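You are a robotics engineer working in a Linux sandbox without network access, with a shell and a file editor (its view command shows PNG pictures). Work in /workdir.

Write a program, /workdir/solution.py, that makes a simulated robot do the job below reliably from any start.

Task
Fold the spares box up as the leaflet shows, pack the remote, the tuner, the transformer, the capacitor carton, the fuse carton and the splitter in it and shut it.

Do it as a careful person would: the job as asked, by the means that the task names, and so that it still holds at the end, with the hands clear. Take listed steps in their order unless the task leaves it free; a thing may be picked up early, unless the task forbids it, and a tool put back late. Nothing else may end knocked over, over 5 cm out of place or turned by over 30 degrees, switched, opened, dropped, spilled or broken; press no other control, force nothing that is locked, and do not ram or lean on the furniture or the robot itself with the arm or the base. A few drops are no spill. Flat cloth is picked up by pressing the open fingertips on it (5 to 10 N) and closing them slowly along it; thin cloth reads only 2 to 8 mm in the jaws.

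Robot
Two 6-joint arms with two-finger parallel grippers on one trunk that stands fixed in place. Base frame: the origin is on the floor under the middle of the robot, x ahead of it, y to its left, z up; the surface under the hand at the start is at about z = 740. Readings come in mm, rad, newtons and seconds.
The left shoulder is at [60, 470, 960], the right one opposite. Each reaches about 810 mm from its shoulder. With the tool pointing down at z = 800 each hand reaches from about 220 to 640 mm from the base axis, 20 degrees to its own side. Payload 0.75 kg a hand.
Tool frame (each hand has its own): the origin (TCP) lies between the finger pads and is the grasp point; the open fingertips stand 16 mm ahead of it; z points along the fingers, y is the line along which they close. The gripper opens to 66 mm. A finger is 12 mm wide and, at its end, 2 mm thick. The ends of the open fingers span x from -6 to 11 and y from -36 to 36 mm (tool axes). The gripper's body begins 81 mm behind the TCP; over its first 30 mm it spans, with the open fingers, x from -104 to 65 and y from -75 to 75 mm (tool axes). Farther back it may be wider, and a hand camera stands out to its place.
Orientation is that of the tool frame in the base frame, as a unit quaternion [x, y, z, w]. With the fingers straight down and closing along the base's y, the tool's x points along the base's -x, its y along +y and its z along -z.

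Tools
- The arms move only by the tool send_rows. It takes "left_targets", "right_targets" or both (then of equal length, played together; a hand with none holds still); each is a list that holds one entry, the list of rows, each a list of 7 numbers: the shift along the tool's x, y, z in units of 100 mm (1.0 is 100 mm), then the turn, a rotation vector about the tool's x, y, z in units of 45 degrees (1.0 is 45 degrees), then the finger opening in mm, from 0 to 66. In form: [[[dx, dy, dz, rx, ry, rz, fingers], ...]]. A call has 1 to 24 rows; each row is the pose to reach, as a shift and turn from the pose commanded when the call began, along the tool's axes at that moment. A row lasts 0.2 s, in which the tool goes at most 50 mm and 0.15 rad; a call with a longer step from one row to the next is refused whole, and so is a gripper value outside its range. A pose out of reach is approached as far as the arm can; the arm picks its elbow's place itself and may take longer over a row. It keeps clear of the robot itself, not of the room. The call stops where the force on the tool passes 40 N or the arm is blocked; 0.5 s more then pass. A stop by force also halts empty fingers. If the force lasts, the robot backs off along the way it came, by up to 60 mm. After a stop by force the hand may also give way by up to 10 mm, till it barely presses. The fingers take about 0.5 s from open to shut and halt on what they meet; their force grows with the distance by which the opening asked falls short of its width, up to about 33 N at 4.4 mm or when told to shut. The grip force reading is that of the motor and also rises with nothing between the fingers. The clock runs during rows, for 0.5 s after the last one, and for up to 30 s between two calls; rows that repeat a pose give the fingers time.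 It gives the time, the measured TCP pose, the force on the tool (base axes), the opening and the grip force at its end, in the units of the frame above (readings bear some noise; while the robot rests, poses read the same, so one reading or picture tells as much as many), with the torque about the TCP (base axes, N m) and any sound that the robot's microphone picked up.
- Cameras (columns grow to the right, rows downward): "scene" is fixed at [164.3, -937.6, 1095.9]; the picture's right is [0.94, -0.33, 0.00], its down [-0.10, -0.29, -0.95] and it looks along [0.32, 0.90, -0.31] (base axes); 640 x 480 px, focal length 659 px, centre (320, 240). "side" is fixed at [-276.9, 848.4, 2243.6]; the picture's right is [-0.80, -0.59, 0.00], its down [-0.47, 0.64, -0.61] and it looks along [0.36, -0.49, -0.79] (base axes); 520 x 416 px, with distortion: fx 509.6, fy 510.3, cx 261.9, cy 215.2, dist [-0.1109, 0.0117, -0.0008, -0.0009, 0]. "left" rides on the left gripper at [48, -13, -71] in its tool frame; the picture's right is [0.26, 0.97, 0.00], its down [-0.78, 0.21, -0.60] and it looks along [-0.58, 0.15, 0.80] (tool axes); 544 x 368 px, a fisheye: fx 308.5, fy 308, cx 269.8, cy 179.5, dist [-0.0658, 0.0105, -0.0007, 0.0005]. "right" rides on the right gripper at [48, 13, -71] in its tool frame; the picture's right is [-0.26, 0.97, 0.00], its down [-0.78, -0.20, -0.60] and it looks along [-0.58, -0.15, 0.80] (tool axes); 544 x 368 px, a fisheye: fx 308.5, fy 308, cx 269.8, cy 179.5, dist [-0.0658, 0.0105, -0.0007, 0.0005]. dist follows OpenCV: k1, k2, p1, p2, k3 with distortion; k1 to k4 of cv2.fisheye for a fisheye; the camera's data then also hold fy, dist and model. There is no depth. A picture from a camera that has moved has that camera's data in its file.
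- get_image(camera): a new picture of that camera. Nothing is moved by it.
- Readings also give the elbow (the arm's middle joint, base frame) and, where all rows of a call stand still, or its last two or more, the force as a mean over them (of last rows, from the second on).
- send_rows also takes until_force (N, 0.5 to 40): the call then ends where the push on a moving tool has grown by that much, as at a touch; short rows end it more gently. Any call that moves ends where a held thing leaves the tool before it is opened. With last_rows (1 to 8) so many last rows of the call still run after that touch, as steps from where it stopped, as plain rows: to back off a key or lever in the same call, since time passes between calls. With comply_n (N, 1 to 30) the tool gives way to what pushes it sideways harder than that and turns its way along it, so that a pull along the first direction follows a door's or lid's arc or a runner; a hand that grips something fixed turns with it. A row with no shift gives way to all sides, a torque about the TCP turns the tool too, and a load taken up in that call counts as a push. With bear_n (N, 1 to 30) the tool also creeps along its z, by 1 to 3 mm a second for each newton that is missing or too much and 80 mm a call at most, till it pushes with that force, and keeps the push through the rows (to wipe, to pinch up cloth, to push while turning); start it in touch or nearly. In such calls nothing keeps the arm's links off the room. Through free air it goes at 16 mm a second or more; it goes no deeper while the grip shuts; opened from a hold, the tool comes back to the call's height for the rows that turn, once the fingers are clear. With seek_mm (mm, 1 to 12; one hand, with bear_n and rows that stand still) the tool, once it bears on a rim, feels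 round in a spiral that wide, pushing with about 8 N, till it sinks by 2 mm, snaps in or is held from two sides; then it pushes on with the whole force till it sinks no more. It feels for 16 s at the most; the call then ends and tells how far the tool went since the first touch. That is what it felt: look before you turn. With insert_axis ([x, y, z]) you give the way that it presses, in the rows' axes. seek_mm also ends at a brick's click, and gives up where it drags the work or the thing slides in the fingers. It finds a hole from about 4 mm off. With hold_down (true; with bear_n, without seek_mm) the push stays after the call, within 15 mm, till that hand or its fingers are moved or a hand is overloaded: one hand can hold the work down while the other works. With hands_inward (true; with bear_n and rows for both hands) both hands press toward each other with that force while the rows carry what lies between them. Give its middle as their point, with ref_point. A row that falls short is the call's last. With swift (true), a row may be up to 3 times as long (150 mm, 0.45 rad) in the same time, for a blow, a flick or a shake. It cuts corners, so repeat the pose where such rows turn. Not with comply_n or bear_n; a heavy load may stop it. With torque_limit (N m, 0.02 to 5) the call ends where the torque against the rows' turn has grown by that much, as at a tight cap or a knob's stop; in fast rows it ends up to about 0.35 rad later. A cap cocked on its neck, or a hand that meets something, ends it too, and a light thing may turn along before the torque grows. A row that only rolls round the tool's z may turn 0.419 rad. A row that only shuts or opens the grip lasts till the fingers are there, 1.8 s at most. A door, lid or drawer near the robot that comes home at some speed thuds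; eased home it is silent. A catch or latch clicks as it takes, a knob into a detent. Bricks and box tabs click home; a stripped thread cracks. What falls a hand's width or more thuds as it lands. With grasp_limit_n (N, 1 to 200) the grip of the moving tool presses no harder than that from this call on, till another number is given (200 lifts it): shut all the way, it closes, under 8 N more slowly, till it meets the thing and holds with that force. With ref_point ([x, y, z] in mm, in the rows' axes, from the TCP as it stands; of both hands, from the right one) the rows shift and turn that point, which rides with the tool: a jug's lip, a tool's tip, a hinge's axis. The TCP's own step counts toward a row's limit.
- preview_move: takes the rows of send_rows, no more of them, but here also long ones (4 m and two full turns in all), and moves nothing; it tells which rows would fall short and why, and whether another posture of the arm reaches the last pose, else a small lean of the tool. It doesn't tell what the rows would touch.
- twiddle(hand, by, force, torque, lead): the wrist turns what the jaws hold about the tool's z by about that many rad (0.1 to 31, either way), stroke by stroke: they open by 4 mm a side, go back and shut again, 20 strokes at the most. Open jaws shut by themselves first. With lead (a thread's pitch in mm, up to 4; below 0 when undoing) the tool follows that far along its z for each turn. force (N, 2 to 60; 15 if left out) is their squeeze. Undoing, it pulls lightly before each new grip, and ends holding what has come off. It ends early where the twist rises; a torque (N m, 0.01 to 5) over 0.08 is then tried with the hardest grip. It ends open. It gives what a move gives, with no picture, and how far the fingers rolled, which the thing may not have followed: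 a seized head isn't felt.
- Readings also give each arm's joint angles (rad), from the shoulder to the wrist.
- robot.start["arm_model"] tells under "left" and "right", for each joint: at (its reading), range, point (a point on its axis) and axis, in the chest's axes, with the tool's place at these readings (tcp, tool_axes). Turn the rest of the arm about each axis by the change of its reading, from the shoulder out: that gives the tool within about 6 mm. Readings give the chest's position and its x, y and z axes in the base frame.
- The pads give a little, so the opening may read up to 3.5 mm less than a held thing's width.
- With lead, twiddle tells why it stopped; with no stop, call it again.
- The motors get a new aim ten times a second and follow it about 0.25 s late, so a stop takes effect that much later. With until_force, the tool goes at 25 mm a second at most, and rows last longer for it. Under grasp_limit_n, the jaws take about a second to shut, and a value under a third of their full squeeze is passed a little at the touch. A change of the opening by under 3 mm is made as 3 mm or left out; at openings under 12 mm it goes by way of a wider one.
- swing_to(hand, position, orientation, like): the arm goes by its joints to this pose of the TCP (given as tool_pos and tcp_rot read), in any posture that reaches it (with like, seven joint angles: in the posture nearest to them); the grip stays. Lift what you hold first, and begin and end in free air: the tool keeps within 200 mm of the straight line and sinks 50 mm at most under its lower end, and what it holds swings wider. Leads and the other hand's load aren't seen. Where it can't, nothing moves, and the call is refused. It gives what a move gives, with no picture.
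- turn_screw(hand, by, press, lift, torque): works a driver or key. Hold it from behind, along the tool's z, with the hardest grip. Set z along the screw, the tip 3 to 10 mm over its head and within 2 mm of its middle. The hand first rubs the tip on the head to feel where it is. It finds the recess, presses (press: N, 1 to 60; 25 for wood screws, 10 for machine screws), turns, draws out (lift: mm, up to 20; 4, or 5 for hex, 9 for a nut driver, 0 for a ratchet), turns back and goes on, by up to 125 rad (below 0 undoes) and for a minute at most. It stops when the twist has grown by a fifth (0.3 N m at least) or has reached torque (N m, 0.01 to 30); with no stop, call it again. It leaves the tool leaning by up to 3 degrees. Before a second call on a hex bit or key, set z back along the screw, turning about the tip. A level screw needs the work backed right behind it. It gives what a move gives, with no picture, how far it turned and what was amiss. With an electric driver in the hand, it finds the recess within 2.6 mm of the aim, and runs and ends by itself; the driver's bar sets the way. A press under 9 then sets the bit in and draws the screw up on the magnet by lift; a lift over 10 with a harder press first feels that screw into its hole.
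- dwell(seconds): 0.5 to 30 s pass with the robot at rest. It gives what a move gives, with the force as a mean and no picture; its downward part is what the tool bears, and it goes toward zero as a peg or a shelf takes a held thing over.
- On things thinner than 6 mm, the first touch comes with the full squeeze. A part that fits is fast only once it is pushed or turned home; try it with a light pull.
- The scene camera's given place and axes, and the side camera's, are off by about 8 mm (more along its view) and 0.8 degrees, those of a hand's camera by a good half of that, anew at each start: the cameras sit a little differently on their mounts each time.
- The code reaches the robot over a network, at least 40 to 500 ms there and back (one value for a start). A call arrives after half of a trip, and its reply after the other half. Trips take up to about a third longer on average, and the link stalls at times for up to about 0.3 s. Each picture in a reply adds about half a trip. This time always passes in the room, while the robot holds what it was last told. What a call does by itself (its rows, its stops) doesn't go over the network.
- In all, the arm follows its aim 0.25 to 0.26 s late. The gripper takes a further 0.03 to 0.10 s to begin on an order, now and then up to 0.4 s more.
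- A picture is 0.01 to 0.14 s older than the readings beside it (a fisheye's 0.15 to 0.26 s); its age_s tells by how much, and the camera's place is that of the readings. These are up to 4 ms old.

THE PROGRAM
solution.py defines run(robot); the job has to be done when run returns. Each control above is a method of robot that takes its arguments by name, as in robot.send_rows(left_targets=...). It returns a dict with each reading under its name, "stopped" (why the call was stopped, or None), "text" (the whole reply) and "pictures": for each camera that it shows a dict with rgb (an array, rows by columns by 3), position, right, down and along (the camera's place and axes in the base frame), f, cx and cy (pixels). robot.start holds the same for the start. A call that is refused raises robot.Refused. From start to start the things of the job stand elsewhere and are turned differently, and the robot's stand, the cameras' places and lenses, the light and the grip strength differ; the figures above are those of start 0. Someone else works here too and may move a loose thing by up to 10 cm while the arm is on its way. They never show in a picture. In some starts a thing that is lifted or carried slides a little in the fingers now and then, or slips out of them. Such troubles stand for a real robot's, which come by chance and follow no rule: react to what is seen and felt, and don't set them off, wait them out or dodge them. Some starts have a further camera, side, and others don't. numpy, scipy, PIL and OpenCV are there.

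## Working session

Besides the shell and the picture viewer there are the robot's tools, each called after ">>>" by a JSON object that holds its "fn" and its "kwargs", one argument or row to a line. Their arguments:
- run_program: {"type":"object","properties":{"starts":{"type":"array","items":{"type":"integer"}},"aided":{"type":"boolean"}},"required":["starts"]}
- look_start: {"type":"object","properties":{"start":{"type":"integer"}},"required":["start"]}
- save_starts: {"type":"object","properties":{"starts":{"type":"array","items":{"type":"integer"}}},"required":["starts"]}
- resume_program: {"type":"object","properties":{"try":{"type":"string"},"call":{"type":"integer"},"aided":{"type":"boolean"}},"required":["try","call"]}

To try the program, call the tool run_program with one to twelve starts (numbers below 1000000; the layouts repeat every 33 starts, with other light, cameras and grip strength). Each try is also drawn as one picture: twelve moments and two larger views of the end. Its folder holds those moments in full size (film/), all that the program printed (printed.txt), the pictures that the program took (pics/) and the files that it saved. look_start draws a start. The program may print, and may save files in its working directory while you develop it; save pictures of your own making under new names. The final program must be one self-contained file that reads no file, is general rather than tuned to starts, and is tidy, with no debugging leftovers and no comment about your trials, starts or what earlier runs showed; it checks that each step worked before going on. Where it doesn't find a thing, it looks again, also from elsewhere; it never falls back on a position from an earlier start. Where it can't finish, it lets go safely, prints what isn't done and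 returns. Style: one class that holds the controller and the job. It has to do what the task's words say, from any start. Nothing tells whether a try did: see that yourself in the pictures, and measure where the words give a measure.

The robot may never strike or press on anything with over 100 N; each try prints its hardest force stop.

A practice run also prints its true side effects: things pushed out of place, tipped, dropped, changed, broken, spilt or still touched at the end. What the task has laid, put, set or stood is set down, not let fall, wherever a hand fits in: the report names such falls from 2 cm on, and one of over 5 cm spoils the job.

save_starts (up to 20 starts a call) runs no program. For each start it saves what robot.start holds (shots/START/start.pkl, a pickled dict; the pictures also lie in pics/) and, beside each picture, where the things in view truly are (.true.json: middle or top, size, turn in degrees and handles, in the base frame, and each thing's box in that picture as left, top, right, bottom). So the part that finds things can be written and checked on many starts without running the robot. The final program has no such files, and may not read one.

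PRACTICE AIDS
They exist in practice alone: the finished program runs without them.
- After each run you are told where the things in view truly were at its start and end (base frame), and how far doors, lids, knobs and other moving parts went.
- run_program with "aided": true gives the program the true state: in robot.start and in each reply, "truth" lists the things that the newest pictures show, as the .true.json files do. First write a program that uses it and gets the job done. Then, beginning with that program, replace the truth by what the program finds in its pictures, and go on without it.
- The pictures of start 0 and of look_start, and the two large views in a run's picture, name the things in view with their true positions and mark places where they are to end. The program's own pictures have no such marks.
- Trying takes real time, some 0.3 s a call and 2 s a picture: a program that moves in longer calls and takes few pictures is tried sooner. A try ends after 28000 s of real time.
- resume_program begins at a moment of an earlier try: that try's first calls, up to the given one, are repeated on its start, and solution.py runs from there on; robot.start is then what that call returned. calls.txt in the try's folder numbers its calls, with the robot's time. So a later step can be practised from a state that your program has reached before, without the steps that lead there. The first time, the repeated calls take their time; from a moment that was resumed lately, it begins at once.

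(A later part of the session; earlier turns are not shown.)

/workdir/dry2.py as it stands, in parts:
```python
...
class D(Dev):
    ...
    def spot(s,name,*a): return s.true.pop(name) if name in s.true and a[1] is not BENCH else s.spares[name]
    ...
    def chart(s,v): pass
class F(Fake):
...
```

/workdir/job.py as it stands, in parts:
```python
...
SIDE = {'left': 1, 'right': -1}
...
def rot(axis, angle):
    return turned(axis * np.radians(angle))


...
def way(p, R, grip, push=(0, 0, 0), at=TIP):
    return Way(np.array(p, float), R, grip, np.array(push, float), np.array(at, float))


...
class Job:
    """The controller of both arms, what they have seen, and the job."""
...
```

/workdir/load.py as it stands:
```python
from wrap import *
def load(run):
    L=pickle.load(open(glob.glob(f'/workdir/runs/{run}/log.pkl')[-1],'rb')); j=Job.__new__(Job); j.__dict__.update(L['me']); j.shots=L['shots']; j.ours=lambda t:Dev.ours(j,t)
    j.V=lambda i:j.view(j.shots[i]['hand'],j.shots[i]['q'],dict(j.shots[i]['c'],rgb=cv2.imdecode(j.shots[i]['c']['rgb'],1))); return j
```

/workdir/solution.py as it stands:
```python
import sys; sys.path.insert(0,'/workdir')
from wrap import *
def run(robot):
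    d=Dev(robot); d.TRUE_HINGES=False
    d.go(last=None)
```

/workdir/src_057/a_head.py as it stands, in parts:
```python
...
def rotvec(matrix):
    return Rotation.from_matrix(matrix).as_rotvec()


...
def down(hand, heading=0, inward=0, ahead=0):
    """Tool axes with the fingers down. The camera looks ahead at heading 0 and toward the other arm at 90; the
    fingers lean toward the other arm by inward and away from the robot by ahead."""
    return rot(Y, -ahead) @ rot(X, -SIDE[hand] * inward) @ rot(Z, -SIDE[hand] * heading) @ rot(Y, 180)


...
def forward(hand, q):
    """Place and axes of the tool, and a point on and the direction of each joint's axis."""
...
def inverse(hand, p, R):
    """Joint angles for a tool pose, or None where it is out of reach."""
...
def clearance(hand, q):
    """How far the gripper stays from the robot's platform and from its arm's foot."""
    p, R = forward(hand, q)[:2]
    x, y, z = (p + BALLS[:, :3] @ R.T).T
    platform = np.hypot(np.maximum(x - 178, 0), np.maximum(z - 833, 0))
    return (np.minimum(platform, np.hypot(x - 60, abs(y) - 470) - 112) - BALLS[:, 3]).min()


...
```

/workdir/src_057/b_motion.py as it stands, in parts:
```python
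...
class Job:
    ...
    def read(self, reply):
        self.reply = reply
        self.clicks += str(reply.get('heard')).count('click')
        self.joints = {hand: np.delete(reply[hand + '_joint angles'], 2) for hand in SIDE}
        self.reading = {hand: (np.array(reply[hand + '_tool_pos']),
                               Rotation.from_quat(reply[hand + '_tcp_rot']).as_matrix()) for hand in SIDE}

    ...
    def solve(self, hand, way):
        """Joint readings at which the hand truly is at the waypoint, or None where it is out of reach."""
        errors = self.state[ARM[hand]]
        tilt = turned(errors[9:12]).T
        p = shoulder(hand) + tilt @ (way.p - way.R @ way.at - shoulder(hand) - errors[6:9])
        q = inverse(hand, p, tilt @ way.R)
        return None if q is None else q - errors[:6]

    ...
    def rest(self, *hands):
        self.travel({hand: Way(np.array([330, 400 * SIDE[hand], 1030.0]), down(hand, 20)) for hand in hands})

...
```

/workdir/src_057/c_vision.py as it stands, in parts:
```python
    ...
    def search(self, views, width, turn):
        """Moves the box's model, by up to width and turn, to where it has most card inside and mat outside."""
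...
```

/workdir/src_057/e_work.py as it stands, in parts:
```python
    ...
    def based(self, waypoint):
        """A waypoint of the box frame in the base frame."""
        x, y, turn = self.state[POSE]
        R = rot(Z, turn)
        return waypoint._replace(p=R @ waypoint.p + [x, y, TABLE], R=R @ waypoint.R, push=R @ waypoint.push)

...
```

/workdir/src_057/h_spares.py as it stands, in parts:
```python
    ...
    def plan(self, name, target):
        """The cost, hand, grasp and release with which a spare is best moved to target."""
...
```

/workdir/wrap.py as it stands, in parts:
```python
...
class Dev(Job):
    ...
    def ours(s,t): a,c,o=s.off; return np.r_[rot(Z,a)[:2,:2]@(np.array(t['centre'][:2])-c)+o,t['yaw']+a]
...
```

```bash
cd /workdir && cat > t_cl.py <<'E'
from load import *
np.set_printoptions(precision=2,suppress=True)
def parts(hand,q):
    p, R = forward(hand, q)[:2]
    x, y, z = (p + BALLS[:, :3] @ R.T).T
    return np.hypot(np.maximum(x - 178, 0), np.maximum(z - 833, 0))-BALLS[:,3], np.hypot(x - 60, abs(y) - 470) - 112- BALLS[:, 3]
for s in (8,4,6,7,9,10,11,15,17,18,28,31):
    j=load(f'057_start{s}')
    L=[l for l in open(f'runs/057_start{s}/log.txt') if 'LOOK' in l]
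    k=[i for i,l in enumerate(L) if 'crease the near' in l and '*ns' in l][0]
    pose=np.array(eval(re.search(r'\([-\d,]+\)',L[k-1])[0]),float)
    j.state[POSE]=pose
    w=j.based(pin('left', -129, -20, 20, 20, -12)); q=j.solve('left',w); qc=inverse('left',*led('left',q,0,w.push))
    print(s,pose,'err',j.state[:6].round(3),'cl',parts('left',q)[0],parts('left',qc)[0])
j=load('057_start31'); j.state[HINGE['lid']]=0
for pose in ((220,-354,-45),(222,-351,-42),(219,-354,-45)):
    j.spares['splitter']=np.array(pose,float)
    c,h,g,r=j.plan('splitter',np.array([407,-83,0.]))
    q=j.solve(h,g); qc=inverse(h,*led(h,q,0))
    print(pose,c,h,q,*parts(h,q),*parts(h,qc),g.R[:,2],g.R[:,0])
E
python t_cl.py; cat t_prev.py | head -40; ls runs/053_start18; python - <<'E'
import pickle
D=pickle.load(open('/workdir/runs/053_start18/prev.pkl','rb'))
print(len(D)); 
for d in D[:3]+[d for d in D if 'body' in d[3]['text']][:2]: print({k:v for k,v in d[3].items()})
E
```

```text
8 [377. -64.   2.] err [-0.03 -0.    0.01  0.06  0.02  0.  ] cl [37.5  68.5  92.25  4.41] [34.7  56.85 89.6   0.65]
4 [390. -54.   2.] err [-0.    0.    0.   -0.02  0.06  0.01] cl [ 64.84 103.62 120.07  34.85] [ 60.87  92.08 116.9   28.85]
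6 [380. -55.   2.] err [-0.01 -0.    0.01  0.03 -0.02  0.03] cl [ 50.43  81.8  104.24  17.89] [ 47.48  71.14 101.66  13.41]
7 [383. -58.   1.] err [-0.   -0.   -0.    0.03 -0.01 -0.09] cl [ 53.16  90.99 108.96  23.3 ] [ 50.24  81.37 106.32  18.93]
9 [391. -54.  -1.] err [ 0.01 -0.    0.    0.01 -0.01  0.03] cl [ 69.64  97.14 122.76  36.2 ] [ 66.61  87.35 120.    31.97]
10 [394. -53.   2.] err [-0.01  0.    0.   -0.01  0.06 -0.06] cl [ 61.64 104.99 117.67  33.61] [ 57.6   93.69 114.51  27.3 ]
11 [396. -60.  -3.] err [-0.02  0.   -0.    0.07 -0.02 -0.06] cl [ 61.25  87.6  114.16  27.59] [ 58.36  77.97 111.72  23.57]
15 [382. -63.  -1.] err [-0.01 -0.01  0.    0.04 -0.05  0.01] cl [ 52.27  79.2  104.85  18.58] [ 49.68  69.31 102.55  14.67]
17 [383. -58.   1.] err [ 0.01 -0.    0.   -0.05  0.01  0.06] cl [ 62.32  98.55 115.93  31.43] [ 58.78  87.36 113.13  25.61]
18 [382. -56.  -2.] err [-0.   -0.01 -0.    0.01 -0.    0.03] cl [ 55.51  82.95 108.21  21.75] [ 52.61  72.54 105.56  17.5 ]
28 [376. -62.   5.] err [-0.01  0.    0.    0.04  0.01 -0.03] cl [39.9  81.6  95.68 11.14] [36.23 69.83 92.99  4.94]
31 [385. -66.  -3.] err [ 0.    0.    0.01 -0.01 -0.02 -0.02] cl [ 60.21  92.71 112.85  28.27] [ 57.29  82.32 110.5   23.25]
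(220, -354, -45) 17.483147493518064 right [ 0.68  0.23  2.52 -0.06  0.6  -1.65] [35.21 17.23  5.18 53.9 ] [ 70.25  75.56  31.77 118.52] [37.63 20.19  7.82 55.84] [ 71.97  76.91  33.55 120.54] [-0.15 -0.15 -0.98] [ 0.71 -0.71 -0.  ]
(222, -351, -42) 15.791822143638463 right [ 0.52  0.22  2.56  0.24  0.55 -2.13] [40.63 29.97  7.48 59.46] [ 67.69  59.35  28.53 113.96] [42.98 32.65 10.   61.57] [ 69.45  60.52  30.37 115.91] [-0.2   0.04 -0.98] [ 0.72 -0.67 -0.17]
(219, -354, -45) 21.64974138025071 right [ 0.53  0.25  2.5   0.17  0.66 -1.99] [45.06 33.08 13.26 64.82] [ 73.02  73.35  33.96 119.26] [47.46 36.11 15.91 66.86] [ 74.78  74.54  35.74 121.27] [-0.27 -0.02 -0.96] [ 0.67 -0.72 -0.17]
from wrap import *
from scipy.optimize import differential_evolution
D=[d for d in pickle.load(open('runs/053_start18/prev.pkl','rb')) if 'joint 6' not in d[3]['text']]
y=np.array(['body' in d[3]['text'] for d in D])
P=np.array([forward('right',d[0])[0] for d in D]); R=np.array([d[2] for d in D]); Q=np.array([d[0] for d in D])
for i,n in ((1,'q1'),(2,'q2'),(4,'q4')):
    b=np.percentile(Q[:,i],np.arange(0,101,12.5)); print(n,[(round(float(b[k]),2),round(float(y[(Q[:,i]>=b[k])&(Q[:,i]<=b[k+1])].mean()),2)) for k in range(8)])
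# spheres: tool-frame points; obstacles: platform (x<178,z<833) and the arm's foot
def feat(pt):
    w=P+R@pt; plat=np.hypot(np.maximum(w[:,0]-178,0),np.maximum(w[:,2]-833,0))-np.maximum(np.minimum(178-w[:,0],833-w[:,2]),0); return w,plat
def model(v,k=4):
    m=np.full(len(D),1e9); r0,top=v[-2:]
    for j in range(k):
        w,plat=feat(v[4*j:4*j+3]); rad=np.hypot(w[:,0]-60,w[:,1]+470)
        foot=np.hypot(np.maximum(rad-r0,0),np.maximum(w[:,2]-top,0))
        m=np.minimum(m,np.minimum(plat,foot)-v[4*j+3])
    return m
b=[(20,80),(-30,30),(-130,-50),(5,60), (-120,-40),(-20,20),(-170,-70),(5,60), (-30,30),(20,80),(-130,-70),(5,60), (-30,30),(-80,-20),(-130,-70),(5,60), (30,120),(840,1050)]
r=differential_evolution(lambda v:np.logaddexp(0,np.where(y,1,-1)*model(v)/3).mean(),b,maxiter=250,popsize=12,seed=0,tol=1e-3)
m=model(r.x); print(r.fun,r.x.round(),((m<0)!=y).sum(),len(y),np.sort(m[y])[-8:],np.sort(m[~y])[:8])
calls.txt
film
film.png
log.txt
pics
prev.pkl
printed.txt
solution.py
450
{'stopped': None, 'text': 'every row is in reach', 'every row is in reach': '', 'truth': [{'name': 'spares box', 'centre': [353.0, -72.0, 741.0], 'size': [233.0, 183.0, 3.0], 'yaw': -10.0, 'tilt': 0, 'foot_top_z': [740.0, 743.0]}, {'name': 'remote', 'centre': [396.0, 430.0, 749.0], 'size': [42.0, 130.0, 18.0], 'yaw': -149.0, 'tilt': 0, 'foot_top_z': [740.0, 758.0]}, {'name': 'spares box inside', 'top': [353.0, -70.0, 743.0], 'size': [206.0, 146.0], 'yaw': -10.0}, {'name': 'tuner', 'centre': [224.0, -361.0, 748.0], 'size': [63.0, 38.0, 17.0], 'yaw': -150.0, 'tilt': 0, 'foot_top_z': [740.0, 757.0]}, {'name': 'transformer', 'centre': [523.0, 287.0, 756.0], 'size': [40.0, 36.0, 32.0], 'yaw': -169.0, 'tilt': 0, 'foot_top_z': [740.0, 772.0]}, {'name': 'capacitor carton', 'centre': [407.0, -355.0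, 755.0], 'size': [55.0, 36.0, 30.0], 'yaw': 159.0, 'tilt': 0, 'foot_top_z': [740.0, 770.0]}, {'name': 'fuse carton', 'centre': [499.0, -334.0, 751.0], 'size': [50.0, 30.0, 22.0], 'yaw': 97.0, 'tilt': 0, 'foot_top_z': [740.0, 762.0]}, {'name': 'splitter', 'centre': [372.0, -445.0, 750.0], 'size': [61.0, 26.0, 20.0], 'yaw': 151.0, 'tilt': 0, 'foot_top_z': [740.0, 760.0]}, {'name': 'spares box inner wall', 'centre': [324.0, -240.0, 741.0], 'handles': [[321.0, -255.0, 741.0]], 'moves': 'turns', 'axis': [-0.99, 0.17, 0.0], 'pivot': [328.0, -216.0, 741.0], 'now': 0.0, 'shut_open': [90.0, 0.0]}, {'name': 'reflector screen', 'centre': [370.0, -563.0, 785.0], 'size': [62.0, 240.0, 90.0], 'yaw': -90.0, 'tilt': 0, 'foot_top_z': [740.0, 830.0]}, {'name': 'spares box wall top', 'centre': [328.0, -213.0, 741.0], 'moves': 'turns', 'axis': [-0.99, 0.17, 0.0], 'pivot': [329.0, -210.0, 741.0], 'now': -0.0, 'shut_open': [90.0, 0.0]}, {'name': 'spares box front wall', 'centre': [333.0, -186.0, 741.0], 'moves': 'turns', 'axis': [-0.99, 0.17, 0.0], 'pivot': [337.0, -162.0, 741.0], 'now': -0.0, 'shut_open': [90.0, 0.0]}, {'name': 'spares box right front ear', 'centre': [471.0, -212.0, 741.0], 'handles': [[463.0, -234.0, 741.0]], 'moves': 'turns', 'axis': [-0.99, 0.17, 0.0], 'pivot': [477.0, -183.0, 741.0], 'now': -0.0, 'shut_open': [90.0, 0.0]}, {'name': 'spares box left front ear', 'centre': [194.0, -164.0, 741.0], 'handles': [[200.0, -188.0, 741.0]], 'moves': 'turns', 'axis': [-0.99, 0.17, 0.0], 'pivot': [198.0, -135.0, 741.0], 'now': -0.0, 'shut_open': [90.0, 0.0]}, {'name': 'valve carton', 'centre': [218.0, 563.0, 775.0], 'size': [24.0, 24.0, 70.0], 'yaw': -80.0, 'tilt': 0, 'foot_top_z': [740.0, 810.0]}, {'name': 'folded dipole', 'centre': [370.0, -658.0, 758.0], 'size': [62.0, 244.0, 36.0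], 'yaw': -90.0, 'tilt': 0, 'foot_top_z': [740.0, 775.0]}]}
{'stopped': None, 'text': 'every row is in reach', 'every row is in reach': '', 'truth': [{'name': 'spares box', 'centre': [353.0, -72.0, 741.0], 'size': [233.0, 183.0, 3.0], 'yaw': -10.0, 'tilt': 0, 'foot_top_z': [740.0, 743.0]}, {'name': 'remote', 'centre': [396.0, 430.0, 749.0], 'size': [42.0, 130.0, 18.0], 'yaw': -149.0, 'tilt': 0, 'foot_top_z': [740.0, 758.0]}, {'name': 'spares box inside', 'top': [353.0, -70.0, 743.0], 'size': [206.0, 146.0], 'yaw': -10.0}, {'name': 'tuner', 'centre': [224.0, -361.0, 748.0], 'size': [63.0, 38.0, 17.0], 'yaw': -150.0, 'tilt': 0, 'foot_top_z': [740.0, 757.0]}, {'name': 'transformer', 'centre': [523.0, 287.0, 756.0], 'size': [40.0, 36.0, 32.0], 'yaw': -169.0, 'tilt': 0, 'foot_top_z': [740.0, 772.0]}, {'name': 'capacitor carton', 'centre': [407.0, -355.0, 755.0], 'size': [55.0, 36.0, 30.0], 'yaw': 159.0, 'tilt': 0, 'foot_top_z': [740.0, 770.0]}, {'name': 'fuse carton', 'centre': [499.0, -334.0, 751.0], 'size': [50.0, 30.0, 22.0], 'yaw': 97.0, 'tilt': 0, 'foot_top_z': [740.0, 762.0]}, {'name': 'splitter', 'centre': [372.0, -445.0, 750.0], 'size': [61.0, 26.0, 20.0], 'yaw': 151.0, 'tilt': 0, 'foot_top_z': [740.0, 760.0]}, {'name': 'spares box inner wall', 'centre': [324.0, -240.0, 741.0], 'handles': [[321.0, -255.0, 741.0]], 'moves': 'turns', 'axis': [-0.99, 0.17, 0.0], 'pivot': [328.0, -216.0, 741.0], 'now': 0.0, 'shut_open': [90.0, 0.0]}, {'name': 'reflector screen', 'centre': [370.0, -563.0, 785.0], 'size': [62.0, 240.0, 90.0], 'yaw': -90.0, 'tilt': 0, 'foot_top_z': [740.0, 830.0]}, {'name': 'spares box wall top', 'centre': [328.0, -213.0, 741.0], 'moves': 'turns', 'axis': [-0.99, 0.17, 0.0], 'pivot': [329.0, -210.0, 741.0], 'now': -0.0, 'shut_open': [90.0, 0.0]}, {'name': 'spares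 box front wall', 'centre': [333.0, -186.0, 741.0], 'moves': 'turns', 'axis': [-0.99, 0.17, 0.0], 'pivot': [337.0, -162.0, 741.0], 'now': -0.0, 'shut_open': [90.0, 0.0]}, {'name': 'spares box right front ear', 'centre': [471.0, -212.0, 741.0], 'handles': [[463.0, -234.0, 741.0]], 'moves': 'turns', 'axis': [-0.99, 0.17, 0.0], 'pivot': [477.0, -183.0, 741.0], 'now': -0.0, 'shut_open': [90.0, 0.0]}, {'name': 'spares box left front ear', 'centre': [194.0, -164.0, 741.0], 'handles': [[200.0, -188.0, 741.0]], 'moves': 'turns', 'axis': [-0.99, 0.17, 0.0], 'pivot': [198.0, -135.0, 741.0], 'now': -0.0, 'shut_open': [90.0, 0.0]}, {'name': 'valve carton', 'centre': [218.0, 563.0, 775.0], 'size': [24.0, 24.0, 70.0], 'yaw': -80.0, 'tilt': 0, 'foot_top_z': [740.0, 810.0]}, {'name': 'folded dipole', 'centre': [370.0, -658.0, 758.0], 'size': [62.0, 244.0, 36.0], 'yaw': -90.0, 'tilt': 0, 'foot_top_z': [740.0, 775.0]}]}
{'stopped': None, 'text': "right hand would fall short: row 5 (row 5: the arm would meet the robot's body; short by 41.0 mm and 0.0 rad; no clear posture reaches the last pose from here; it does with the tool turned by [-0.14, 0.506, -0.017] rad about the base axes)", 'right hand would fall short': "row 5 (row 5: the arm would meet the robot's body; short by 41.0 mm and 0.0 rad; no clear posture reaches the last pose from here; it does with the tool turned by [-0.14, 0.506, -0.017] rad about the base axes)", 'truth': [{'name': 'spares box', 'centre': [353.0, -72.0, 741.0], 'size': [233.0, 183.0, 3.0], 'yaw': -10.0, 'tilt': 0, 'foot_top_z': [740.0, 743.0]}, {'name': 'remote', 'centre': [396.0, 430.0, 749.0], 'size': [42.0, 130.0, 18.0], 'yaw': -149.0, 'tilt': 0, 'foot_top_z': [740.0, 758.0]}, {'name': 'spares box inside', 'top': [353.0, -70.0, 743.0], 'size': [206.0, 146.0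], 'yaw': -10.0}, {'name': 'tuner', 'centre': [224.0, -361.0, 748.0], 'size': [63.0, 38.0, 17.0], 'yaw': -150.0, 'tilt': 0, 'foot_top_z': [740.0, 757.0]}, {'name': 'transformer', 'centre': [523.0, 287.0, 756.0], 'size': [40.0, 36.0, 32.0], 'yaw': -169.0, 'tilt': 0, 'foot_top_z': [740.0, 772.0]}, {'name': 'capacitor carton', 'centre': [407.0, -355.0, 755.0], 'size': [55.0, 36.0, 30.0], 'yaw': 159.0, 'tilt': 0, 'foot_top_z': [740.0, 770.0]}, {'name': 'fuse carton', 'centre': [499.0, -334.0, 751.0], 'size': [50.0, 30.0, 22.0], 'yaw': 97.0, 'tilt': 0, 'foot_top_z': [740.0, 762.0]}, {'name': 'splitter', 'centre': [372.0, -445.0, 750.0], 'size': [61.0, 26.0, 20.0], 'yaw': 151.0, 'tilt': 0, 'foot_top_z': [740.0, 760.0]}, {'name': 'spares box inner wall', 'centre': [324.0, -240.0, 741.0], 'handles': [[321.0, -255.0, 741.0]], 'moves': 'turns', 'axis': [-0.99, 0.17, 0.0], 'pivot': [328.0, -216.0, 741.0], 'now': 0.0, 'shut_open': [90.0, 0.0]}, {'name': 'reflector screen', 'centre': [370.0, -563.0, 785.0], 'size': [62.0, 240.0, 90.0], 'yaw': -90.0, 'tilt': 0, 'foot_top_z': [740.0, 830.0]}, {'name': 'spares box wall top', 'centre': [328.0, -213.0, 741.0], 'moves': 'turns', 'axis': [-0.99, 0.17, 0.0], 'pivot': [329.0, -210.0, 741.0], 'now': -0.0, 'shut_open': [90.0, 0.0]}, {'name': 'spares box front wall', 'centre': [333.0, -186.0, 741.0], 'moves': 'turns', 'axis': [-0.99, 0.17, 0.0], 'pivot': [337.0, -162.0, 741.0], 'now': -0.0, 'shut_open': [90.0, 0.0]}, {'name': 'spares box right front ear', 'centre': [471.0, -212.0, 741.0], 'handles': [[463.0, -234.0, 741.0]], 'moves': 'turns', 'axis': [-0.99, 0.17, 0.0], 'pivot': [477.0, -183.0, 741.0], 'now': -0.0, 'shut_open': [90.0, 0.0]}, {'name': 'spares box left front ear', 'centre': [194.0, -164.0, 741.0], 'handles': [[200.0, -188.0, 741.0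]], 'moves': 'turns', 'axis': [-0.99, 0.17, 0.0], 'pivot': [198.0, -135.0, 741.0], 'now': -0.0, 'shut_open': [90.0, 0.0]}, {'name': 'valve carton', 'centre': [218.0, 563.0, 775.0], 'size': [24.0, 24.0, 70.0], 'yaw': -80.0, 'tilt': 0, 'foot_top_z': [740.0, 810.0]}, {'name': 'folded dipole', 'centre': [370.0, -658.0, 758.0], 'size': [62.0, 244.0, 36.0], 'yaw': -90.0, 'tilt': 0, 'foot_top_z': [740.0, 775.0]}]}
{'stopped': None, 'text': "right hand would fall short: row 5 (row 5: the arm would meet the robot's body; short by 41.0 mm and 0.0 rad; no clear posture reaches the last pose from here; it does with the tool turned by [-0.14, 0.506, -0.017] rad about the base axes)", 'right hand would fall short': "row 5 (row 5: the arm would meet the robot's body; short by 41.0 mm and 0.0 rad; no clear posture reaches the last pose from here; it does with the tool turned by [-0.14, 0.506, -0.017] rad about the base axes)", 'truth': [{'name': 'spares box', 'centre': [353.0, -72.0, 741.0], 'size': [233.0, 183.0, 3.0], 'yaw': -10.0, 'tilt': 0, 'foot_top_z': [740.0, 743.0]}, {'name': 'remote', 'centre': [396.0, 430.0, 749.0], 'size': [42.0, 130.0, 18.0], 'yaw': -149.0, 'tilt': 0, 'foot_top_z': [740.0, 758.0]}, {'name': 'spares box inside', 'top': [353.0, -70.0, 743.0], 'size': [206.0, 146.0], 'yaw': -10.0}, {'name': 'tuner', 'centre': [224.0, -361.0, 748.0], 'size': [63.0, 38.0, 17.0], 'yaw': -150.0, 'tilt': 0, 'foot_top_z': [740.0, 757.0]}, {'name': 'transformer', 'centre': [523.0, 287.0, 756.0], 'size': [40.0, 36.0, 32.0], 'yaw': -169.0, 'tilt': 0, 'foot_top_z': [740.0, 772.0]}, {'name': 'capacitor carton', 'centre': [407.0, -355.0, 755.0], 'size': [55.0, 36.0, 30.0], 'yaw': 159.0, 'tilt': 0, 'foot_top_z': [740.0, 770.0]}, {'name': 'fuse carton', 'centre': [499.0, -334.0, 751.0], 'size':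 [50.0, 30.0, 22.0], 'yaw': 97.0, 'tilt': 0, 'foot_top_z': [740.0, 762.0]}, {'name': 'splitter', 'centre': [372.0, -445.0, 750.0], 'size': [61.0, 26.0, 20.0], 'yaw': 151.0, 'tilt': 0, 'foot_top_z': [740.0, 760.0]}, {'name': 'spares box inner wall', 'centre': [324.0, -240.0, 741.0], 'handles': [[321.0, -255.0, 741.0]], 'moves': 'turns', 'axis': [-0.99, 0.17, 0.0], 'pivot': [328.0, -216.0, 741.0], 'now': 0.0, 'shut_open': [90.0, 0.0]}, {'name': 'reflector screen', 'centre': [370.0, -563.0, 785.0], 'size': [62.0, 240.0, 90.0], 'yaw': -90.0, 'tilt': 0, 'foot_top_z': [740.0, 830.0]}, {'name': 'spares box wall top', 'centre': [328.0, -213.0, 741.0], 'moves': 'turns', 'axis': [-0.99, 0.17, 0.0], 'pivot': [329.0, -210.0, 741.0], 'now': -0.0, 'shut_open': [90.0, 0.0]}, {'name': 'spares box front wall', 'centre': [333.0, -186.0, 741.0], 'moves': 'turns', 'axis': [-0.99, 0.17, 0.0], 'pivot': [337.0, -162.0, 741.0], 'now': -0.0, 'shut_open': [90.0, 0.0]}, {'name': 'spares box right front ear', 'centre': [471.0, -212.0, 741.0], 'handles': [[463.0, -234.0, 741.0]], 'moves': 'turns', 'axis': [-0.99, 0.17, 0.0], 'pivot': [477.0, -183.0, 741.0], 'now': -0.0, 'shut_open': [90.0, 0.0]}, {'name': 'spares box left front ear', 'centre': [194.0, -164.0, 741.0], 'handles': [[200.0, -188.0, 741.0]], 'moves': 'turns', 'axis': [-0.99, 0.17, 0.0], 'pivot': [198.0, -135.0, 741.0], 'now': -0.0, 'shut_open': [90.0, 0.0]}, {'name': 'valve carton', 'centre': [218.0, 563.0, 775.0], 'size': [24.0, 24.0, 70.0], 'yaw': -80.0, 'tilt': 0, 'foot_top_z': [740.0, 810.0]}, {'name': 'folded dipole', 'centre': [370.0, -658.0, 758.0], 'size': [62.0, 244.0, 36.0], 'yaw': -90.0, 'tilt': 0, 'foot_top_z': [740.0, 775.0]}]}
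{'stopped': None, 'text': "right hand would fall short: row 4, 5 (row 4: the arm would meet the robot's body; short by 7.0 mm and 0.052 rad; no clear posture reaches the last pose from here; it does with the tool turned by [-0.157, 0.506, -0.035] rad about the base axes)", 'right hand would fall short': "row 4, 5 (row 4: the arm would meet the robot's body; short by 7.0 mm and 0.052 rad; no clear posture reaches the last pose from here; it does with the tool turned by [-0.157, 0.506, -0.035] rad about the base axes)", 'truth': [{'name': 'spares box', 'centre': [353.0, -72.0, 741.0], 'size': [233.0, 183.0, 3.0], 'yaw': -10.0, 'tilt': 0, 'foot_top_z': [740.0, 743.0]}, {'name': 'remote', 'centre': [396.0, 430.0, 749.0], 'size': [42.0, 130.0, 18.0], 'yaw': -149.0, 'tilt': 0, 'foot_top_z': [740.0, 758.0]}, {'name': 'spares box inside', 'top': [353.0, -70.0, 743.0], 'size': [206.0, 146.0], 'yaw': -10.0}, {'name': 'tuner', 'centre': [224.0, -361.0, 748.0], 'size': [63.0, 38.0, 17.0], 'yaw': -150.0, 'tilt': 0, 'foot_top_z': [740.0, 757.0]}, {'name': 'transformer', 'centre': [523.0, 287.0, 756.0], 'size': [40.0, 36.0, 32.0], 'yaw': -169.0, 'tilt': 0, 'foot_top_z': [740.0, 772.0]}, {'name': 'capacitor carton', 'centre': [407.0, -355.0, 755.0], 'size': [55.0, 36.0, 30.0], 'yaw': 159.0, 'tilt': 0, 'foot_top_z': [740.0, 770.0]}, {'name': 'fuse carton', 'centre': [499.0, -334.0, 751.0], 'size': [50.0, 30.0, 22.0], 'yaw': 97.0, 'tilt': 0, 'foot_top_z': [740.0, 762.0]}, {'name': 'splitter', 'centre': [372.0, -445.0, 750.0], 'size': [61.0, 26.0, 20.0], 'yaw': 151.0, 'tilt': 0, 'foot_top_z': [740.0, 760.0]}, {'name': 'spares box inner wall', 'centre': [324.0, -240.0, 741.0], 'handles': [[321.0, -255.0, 741.0]], 'moves': 'turns', 'axis': [-0.99, 0.17, 0.0], 'pivot': [328.0, -216.0, 741.0],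 'now': 0.0, 'shut_open': [90.0, 0.0]}, {'name': 'reflector screen', 'centre': [370.0, -563.0, 785.0], 'size': [62.0, 240.0, 90.0], 'yaw': -90.0, 'tilt': 0, 'foot_top_z': [740.0, 830.0]}, {'name': 'spares box wall top', 'centre': [328.0, -213.0, 741.0], 'moves': 'turns', 'axis': [-0.99, 0.17, 0.0], 'pivot': [329.0, -210.0, 741.0], 'now': -0.0, 'shut_open': [90.0, 0.0]}, {'name': 'spares box front wall', 'centre': [333.0, -186.0, 741.0], 'moves': 'turns', 'axis': [-0.99, 0.17, 0.0], 'pivot': [337.0, -162.0, 741.0], 'now': -0.0, 'shut_open': [90.0, 0.0]}, {'name': 'spares box right front ear', 'centre': [471.0, -212.0, 741.0], 'handles': [[463.0, -234.0, 741.0]], 'moves': 'turns', 'axis': [-0.99, 0.17, 0.0], 'pivot': [477.0, -183.0, 741.0], 'now': -0.0, 'shut_open': [90.0, 0.0]}, {'name': 'spares box left front ear', 'centre': [194.0, -164.0, 741.0], 'handles': [[200.0, -188.0, 741.0]], 'moves': 'turns', 'axis': [-0.99, 0.17, 0.0], 'pivot': [198.0, -135.0, 741.0], 'now': -0.0, 'shut_open': [90.0, 0.0]}, {'name': 'valve carton', 'centre': [218.0, 563.0, 775.0], 'size': [24.0, 24.0, 70.0], 'yaw': -80.0, 'tilt': 0, 'foot_top_z': [740.0, 810.0]}, {'name': 'folded dipole', 'centre': [370.0, -658.0, 758.0], 'size': [62.0, 244.0, 36.0], 'yaw': -90.0, 'tilt': 0, 'foot_top_z': [740.0, 775.0]}]}
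```

```bash
cd /workdir && cat > t_seq.py <<'E'
import sys,re,glob,numpy as np
# per run: retries of steps, and box displacement by each step
import collections
disp=collections.defaultdict(list); tries=collections.defaultdict(list); ang=collections.defaultdict(list)
for d in sorted(glob.glob('runs/%s_start*'%sys.argv[1])):
    last=None; n=collections.Counter(); 
    for l in open(d+'/log.txt'):
        m=re.match(r'\d+ LOOK (.*?) (\d\.\d\d) \(([-\d,]+)\)',l)
        if not m: continue
        p=np.array(eval(m[3])); 
        if '*' in l or m[1].startswith('pack'):
            n[m[1]]+=1; disp[m[1]].append(np.r_[p-last]); ang[m[1]].append(re.findall(r'\*(\w+)=([-\d?]+)/([-\d]+)',l)[:1]+[m[2]])
        last=p
    for k,v in n.items():
        if v>1: tries[k].append('%s:%d'%(d.split('start')[1],v))
for k,v in disp.items():
    v=np.array(v); print('%-26s'%k,'move max',abs(v).max(0),'share %s'%min(a[-1] for a in ang[k]),' '.join('%s/%s'%a[0][1:] for a in ang[k] if len(a)>1),*tries[k])
E
python t_seq.py 057
```

```text
crease the near side       move max [20  9  8] share 0.59 15/15 11/12 15/16 16/15 8/10 16/16 15/16 15/14 15/14 15/17 -0/-0 ?/5 15/18 14/13 8:3
fold the near side         move max [4 2 3] share 0.69 84/82 83/84 84/82 86/84 84/82 84/82 85/84 82/80 85/84 87/85 85/83 87/85
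crease the far side        move max [16  2  1] share 0.71 17/14 16/18 16/16 17/17 16/16 17/12 17/16 16/15 16/16 16/16 1/3 17/15 16/19 8:2
fold the far side          move max [4 5 2] share 0.69 86/84 86/84 86/84 87/85 86/83 86/84 87/85 85/83 88/85 87/85 86/85 85/82
fold the far front ear     move max [4 4 0] share 0.66 85/83 84/83 84/86 87/86 86/85 84/85 85/83 85/88 85/88 86/87 86/87 85/82
fold the far back ear      move max [3 3 1] share 0.67 89/87 89/84 90/85 89/84 89/86 88/85 91/86 88/84 87/86 89/87 89/85 88/86
fold the near front ear    move max [5 4 1] share 0.75 84/88 84/86 84/86 84/88 86/86 85/89 84/86 85/87 86/87 85/87 86/85 85/90
fold the near back ear     move max [3 4 1] share 0.75 88/86 89/86 88/86 89/85 93/86 88/86 89/87 88/87 88/87 87/86 89/87 87/87
square the sides           move max [2 2 1] share 0.75 84/82 83/85 85/82 86/84 85/83 85/83 86/84 82/81 82/81 82/81 86/84 87/86 86/84 88/86 4:3
crease the front wall      move max [4 8 2] share 0.77 16/16 16/17 16/16 16/18 16/17 16/17 16/17 16/17 16/17 16/16 16/16 16/19
roll the front wall        move max [8 9 1] share 0.75 90/87 90/89 90/90 90/88 90/89 90/89 90/88 90/89 90/88 90/88 90/87 90/85
crease the back wall       move max [4 4 2] share 0.73 14/13 14/13 14/12 13/12 14/12 14/13 14/15 14/11 13/12 14/13 14/13 14/13
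raise the lid              move max [4 4 1] share 0.55 40/40 ?/41 40/40 ?/41 ?/40 40/41 ?/42 ?/38 ?/41 ?/40 ?/42 ?/41
fold the far wing          move max [4 5 1] share 0.53 85/82 85/81 84/80 84/80 85/80 84/81 84/81 86/82 85/80 85/81 85/82 85/81
pinch the far wing         move max [4 3 1] share 0.53 93/90 93/89 91/87 93/89 92/88 93/90 92/88 93/91 93/90 93/89 94/90 93/89
fold the near wing         move max [5 4 1] share 0.66 82/80 83/82 81/79 81/82 82/80 83/81 81/79 84/83 83/81 83/82 82/81 83/82
pinch the near wing        move max [5 6 2] share 0.66 93/93 91/89 92/90 85/85 92/93 92/90 93/93 94/92 91/90 92/91 92/90 93/92 88/87 17:2
fold the flap              move max [4 5 1] share 0.65 58/54 58/61 58/60 58/58 58/62 58/59 58/55 58/61 58/60 58/59 57/62 58/57
pack the remote            move max [1 1 1] share 0.63 
pack the tuner             move max [1 2 1] share 0.63 
pack the transformer       move max [1 1 0] share 0.65 
pack the capacitor carton  move max [1 1 1] share 0.66 
pack the fuse carton       move max [2 5 1] share 0.66 
pack the splitter          move max [1 1 1] share 0.65 
shut the lid               move max [ 2 11  1] share 0.70 90/90 90/89 90/89 88/86 88/87 90/89 90/89 90/89 88/88 88/88 88/87 90/88
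```

```bash
cd /workdir && for s in 4 6 7 8 9 10 11 15 17 18 28 31; do echo -n "$s: "; ./lg 057_start$s | grep -E "SEEN|TROUBLE" | sed -E 's/^[0-9]+ //; s/SEEN (...)[a-z ]* \([-0-9,]*\) err/\1/; s/True//; s/TROUBLE (.{30}).*/[\1]/' | tr '\n' ' ' | cut -c1-420; echo; done; for s in 4 6 7 8 9 10 11 15 17 18 28 31; do ./lg 057_start$s | grep -E "peek" | tail -6 | sed -E 's/^[0-9]+ peek//; s/ (fW|Wt|iW|n[a-z]e|f[a-z]e|ns|fs)=[0-9]+//g' | tr '\n' '|'; echo; done
```

```text
4: spl (-2,3,2)  rem (-2,-1,-89)  tun (6,2,1)  tra (-3,-1,-10)  cap (-1,1,1)  fus (-1,0,-1)  spl (-2,0,1)  

6: cap (2,1,-1)  rem (-2,-1,89)  tun (4,-5,-3)  tra (-1,2,-6)  cap (2,0,-1)  [the capacitor carton is not in] cap (8,-3,6) False cap (2,-1,0)  fus (1,0,-2)  spl (0,6,-1)  

7: spl (-5,0,-2)  rem (0,0,-89)  tun (4,1,-3)  tra (2,0,11)  [stopped in row 1 (left hand): ] tra (2,1,2)  cap (0,1,0)  fus (-2,2,3)  spl (-3,2,-1)  

8: rem (-3,-1,-88)  [stopped in row 6 (right hand):] rem (-2,1,-89)  tun (0,0,2)  tra (-4,-3,-1)  cap (4,2,0)  fus (-1,1,1)  spl (-1,3,0)  

9: cap (-2,4,0)  fus (-1,4,-4)  spl (-3,2,6)  rem (3,1,88)  tun (-6,-5,-2)  tra (3,-3,0)  cap (1,3,-1)  fus (-1,1,2)  spl (-3,1,0)  

10: tun (-6,-2,6)  cap (0,2,2)  fus (-3,1,2)  rem (-1,-2,90)  tun (-3,1,-1)  tra (2,-4,-7)  cap (-3,1,-2)  fus (-1,2,3)  spl (-1,2,0)  

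11: rem (2,-1,89)  tra (2,1,-17)  [the transformer is not in the ] tra (3,0,-4) False tra (3,-2,-1)  [stopped in row 3 (left hand): ] tra (3,0,6)  rem (1,-1,89)  tun (-5,2,-3)  tra (2,-1,0)  cap (-1,1,-4)  fus (-2,3,2)  spl (-2,3,-2)  

15: rem (1,0,89)  tra (3,-2,4)  fus (-2,0,2)  rem (2,1,89)  tun (1,2,-2)  tra (6,-4,-4)  cap (-1,2,1)  fus (-3,3,0)  spl (-4,5,5)  

17: rem (1,-1,90)  spl (0,2,1)  rem (-1,-1,90)  tun (2,5,2)  tra (4,-1,8)  cap (1,2,-3)  fus (-2,2,-1)  spl (-1,1,-2)  

18: tra (3,2,-14)  rem (3,-1,89)  tun (6,5,-3)  tra (4,-1,-3)  cap (1,2,0)  fus (1,1,2)  spl (-2,4,8)  

28: rem (2,0,-89)  tun (-7,3,0)  tra (2,0,9)  cap (-3,7,-10)  fus (-1,1,1)  spl (0,2,0)  

31: rem (3,-2,89)  rem (2,-1,89)  tun (3,6,-3)  tra (5,-3,3)  cap (0,2,-4)  fus (-3,7,8)  spl (-1,-1,-1)  [the splitter is not in the fin] spl (1,2,2)  [row 1 steps farther than a row] spl (1,0,-1)  [the splitter is not in the fin] spl (2,1,3)  [row 1 steps farther than a row] spl (0,1,0)  [the splitter is not in the fin] spl (1,2,3)  [row 1 steps farther than a row] spl (-1,-1,0)  

 bW=89 lid=75 flap=113| bW=89 lid=78 flap=119| bW=90 lid=81 flap=119| bW=90 lid=79 flap=96| bW=90 lid=91 flap=89| bW=90 lid=91 flap=89|
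 bW=89 lid=74 flap=113| bW=89 lid=78 flap=117| bW=90 lid=80 flap=116| bW=88 lid=84 flap=93| bW=89 flap=87| bW=88 flap=85|
 bW=90 lid=73 flap=124| bW=90 lid=77 flap=126| bW=90 lid=78 flap=127| bW=90 lid=79 flap=103| bW=90 lid=92 flap=89| bW=88 lid=92 flap=88|
 bW=90 lid=71 flap=125| bW=90 lid=74 flap=129| bW=90 lid=78 flap=129| bW=90 lid=78 flap=100| bW=90 lid=92 flap=89| bW=88 lid=92 flap=88|
 bW=90 lid=72 flap=114| bW=90 lid=76 flap=116| bW=90 lid=80 flap=117| bW=90 lid=80 flap=96| bW=90 lid=91 flap=89| bW=90 lid=91 flap=89|
 bW=90 lid=73 flap=118| bW=90 lid=76 flap=120| bW=90 lid=80 flap=118| bW=90 lid=80 flap=96| bW=90 lid=92 flap=89| bW=90 lid=92 flap=88|
 bW=90 lid=73 flap=118| bW=90 lid=77 flap=122| bW=90 lid=79 flap=121| bW=90 lid=79 flap=96| bW=90 lid=92 flap=89| bW=90 lid=92 flap=88|
 bW=90 lid=72 flap=120| bW=90 lid=74 flap=124| bW=90 lid=78 flap=124| bW=90 lid=79 flap=96| bW=90 lid=91 flap=89| bW=90 lid=91 flap=89|
 bW=90 lid=73 flap=120| bW=90 lid=75 flap=124| bW=90 lid=79 flap=125| bW=90 lid=80 flap=96| bW=90 lid=92 flap=89| bW=88 lid=92 flap=87|
 bW=90 lid=72 flap=125| bW=90 lid=75 flap=128| bW=90 lid=79 flap=128| bW=90 lid=81 flap=94| bW=90 lid=92 flap=89| bW=88 lid=92 flap=88|
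 bW=88 lid=76 flap=114| bW=88 lid=79 flap=121| bW=90 lid=81 flap=121| bW=90 lid=80 flap=96| bW=90 lid=92 flap=89| bW=90 lid=92 flap=88|
 bW=90 lid=72 flap=120| bW=90 lid=76 flap=125| bW=90 lid=78 flap=129| bW=89 lid=79 flap=101| bW=90 lid=92 flap=89| bW=90 lid=92 flap=89|
```

```bash
cd /workdir && cat > dry3.py <<'E'
# min clearance per step in dry runs: dry3.py run ...
src=open('/workdir/dry2.py').read().split('for run in sys.argv')[0]; exec(src)
import collections
M=collections.defaultdict(dict)
class D3(D):
    def send(s,rows):
        for row in rows:
            for h,((p,R),w) in row.items():
                q=inverse(h,p,R); c=clearance(h,q); k=(s.tag,h); M[k][n]=min(M[k].get(n,99),c)
        return super().send(rows)
for run in sys.argv[1:]:
    j=load(run); n=int(run.split('start')[1]); V=[j.V(i) for i in range(18)]; j.state=j.shots[18]['state'].copy(); j.chart(V); j.spares={k:j.spot(k,V,BENCH) for k in SPARES}
    f=F(n); d=D3(f); d.VV=V; d.true={k:j.ours(j.t0[k])+[0,0,90*(k=='remote')] for k in SPARES if k in j.t0}
    for k in 'state near left right foot free obstacles spares'.split(): setattr(d,k,getattr(j,k))
    d.aim={h:Way(*d.pose(h)) for h in SIDE}; d.go()
    L=open('log.txt').read().split('\n'); print(n,[l for l in L if re.search('FAIL|Error|File|TROUB',l)])
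for k,v in M.items():
    if min(v.values())<22: print('%-26s %s'%k,*['%3d'%x for x in v.values()])
E
time python dry3.py 057_start8 057_start28 057_start31 057_start15 057_start9 052_start26 052_start27 057_start18
```

```text
8 []
28 []
31 []
15 []
9 []
26 []
27 []
18 []
make room                  right  99  99  99   4  51  99  45  99
crease the near side       left   7  10  19  13  22  18  21  18
fold the near side         left   5   9  16  11  19  15  17  15
crease the far side        left  17  24  32  22  33  27  27  28
fold the near back ear     left  21  24  30  24  32  28  31  29
crease the front wall      left  18  23  33  23  34  28  32  29
crease the back wall       right  34  40  26  32  33  24  21  24
pack the remote            left  99  10  99  99  83  99  99  99
pack the capacitor carton  right -12  99  86  99  99  99  99  99
pack the splitter          right  99  17   5   2  99  70  54  99
real	2m27.854s
user	2m27.023s
sys	0m0.904s
```

```bash
cd /workdir && cat runs/053_start18/solution.py; tail -3 runs/053_start18/calls.txt
```

```text
import sys; sys.path.insert(0,'/workdir')
from wrap import *
def run(robot):
    d=Job(robot); d.trace=lambda *a:0; f=open('log.txt','w'); out=[]
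    d.rest('left','right'); d.travel({'right':way((300,-380,880),down('right'),50)})
    p0,R0=d.command['right']; rng=np.random.default_rng(0); n=0
    while n<450:
        x,y,yaw=rng.uniform(205,275),rng.uniform(-520,-310),rng.uniform(-180,180); pitch,roll=rng.uniform(-30,30),rng.uniform(-12,12)
        w=way((x,y,748),rot(Z,yaw)@rot(X,roll)@rot(Y,pitch)@down('right'),55); q=d.solve('right',w)
        if q is None or q[4]<0.15 or abs(q[5])>2.8 or abs(q[3])>1.6: continue
        rows=[]
        for u in (0.25,0.5,0.75,1):
            q0=d.joints['right']; p,R=forward('right',q0+(q-q0)*u)[:2]
            if u==1: rows.append(np.r_[R0.T@(p+70*Z-p0)/100,rotvec(R0.T@R)/(np.pi/4),55].tolist())
            rows.append(np.r_[R0.T@(p+(0 if u==1 else 70*u)*Z-p0)/100,rotvec(R0.T@R)/(np.pi/4),55].tolist())
        try: r=robot.preview_move(right_targets=[rows])
        except robot.Refused as e: r={'text':'REFUSED '+str(e)}
        n+=1; out.append((q,w.p,w.R,{k:v for k,v in r.items() if k!='pictures'}))
        if n<8: print(q.round(2),r,file=f,flush=True)
    pickle.dump(out,open('prev.pkl','wb'))
450 117.5 s preview_move
451 117.7 s preview_move
452 118.0 s preview_move
```

```bash
cd /workdir && cat > solution.py <<'E'
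import sys,time; sys.path.insert(0,'/workdir')
from wrap import *
def run(robot):
    d=Job(robot); d.trace=lambda *a:0; f=open('log.txt','w'); out=[]; t0=time.time()
    d.rest('left','right'); rng=np.random.default_rng(int(robot.start['pictures']['left']['rgb'].sum())%1000)
    while len(out)<260 and time.time()-t0<500:
        h=rng.choice(['left','right']); s=SIDE[h]; p0,R0=d.command[h]
        if rng.random()<0.65:
            y=rng.uniform(280,520)*s; R=rot(Z,rng.uniform(-180,180))@rot(X,rng.uniform(-12,12))@rot(Y,rng.uniform(-35,35))@down(h)
        else:
            y=rng.uniform(-130,200)*s; R=down(h,rng.uniform(30,130),rng.uniform(5,45),rng.uniform(-20,10))
        z=rng.choice([745,rng.uniform(745,870)])
        W=lambda x:way((x,y,z),R,55); q=d.solve(h,W(335)); qq=d.solve(h,W(215))
        if q is None or qq is None or min(q[4],qq[4])<0.2 or max(abs(q[5]),abs(qq[5]))>2.8 or max(abs(q[3]),abs(qq[3]))>1.7: continue
        def row(p,R): return np.r_[R0.T@(p-p0)/100,rotvec(R0.T@R)/(np.pi/4),55].tolist()
        head=[row(*forward(h,d.joints[h]+(q-d.joints[h])*u)[:2]) for u in (0.33,0.66,1)]
        def first(xs):
            r=robot.preview_move(**{h+'_targets':[head+[row(W(x).p-R@W(x).at,R) for x in xs]]})
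            m=re.search(r'short: row (\d+)',r['text']); return (int(m[1])-4 if m else None),r['text'][:150]
        try:
            xs=np.arange(320,170,-12.); k,t=first(xs)
            if k is None or k<0 or 'body' not in t: print('skip',k,t,file=f,flush=True); continue
            xs=np.arange(xs[k]+10.5,xs[k]-.1,-1.5); k,t=first(xs)
            if k is None or k<0: continue
        except robot.Refused as e: print(e,file=f,flush=True); continue
        w=W(xs[k]+.75); out.append((h,w.p-R@w.at,R,t)); pickle.dump(out,open('prev.pkl','wb'))
        print(h,w.p.round(),'%.1f'%clearance(h,d.solve(h,w)),'%d s'%(time.time()-t0),file=f,flush=True)
E
echo ok
```

```text
ok
```

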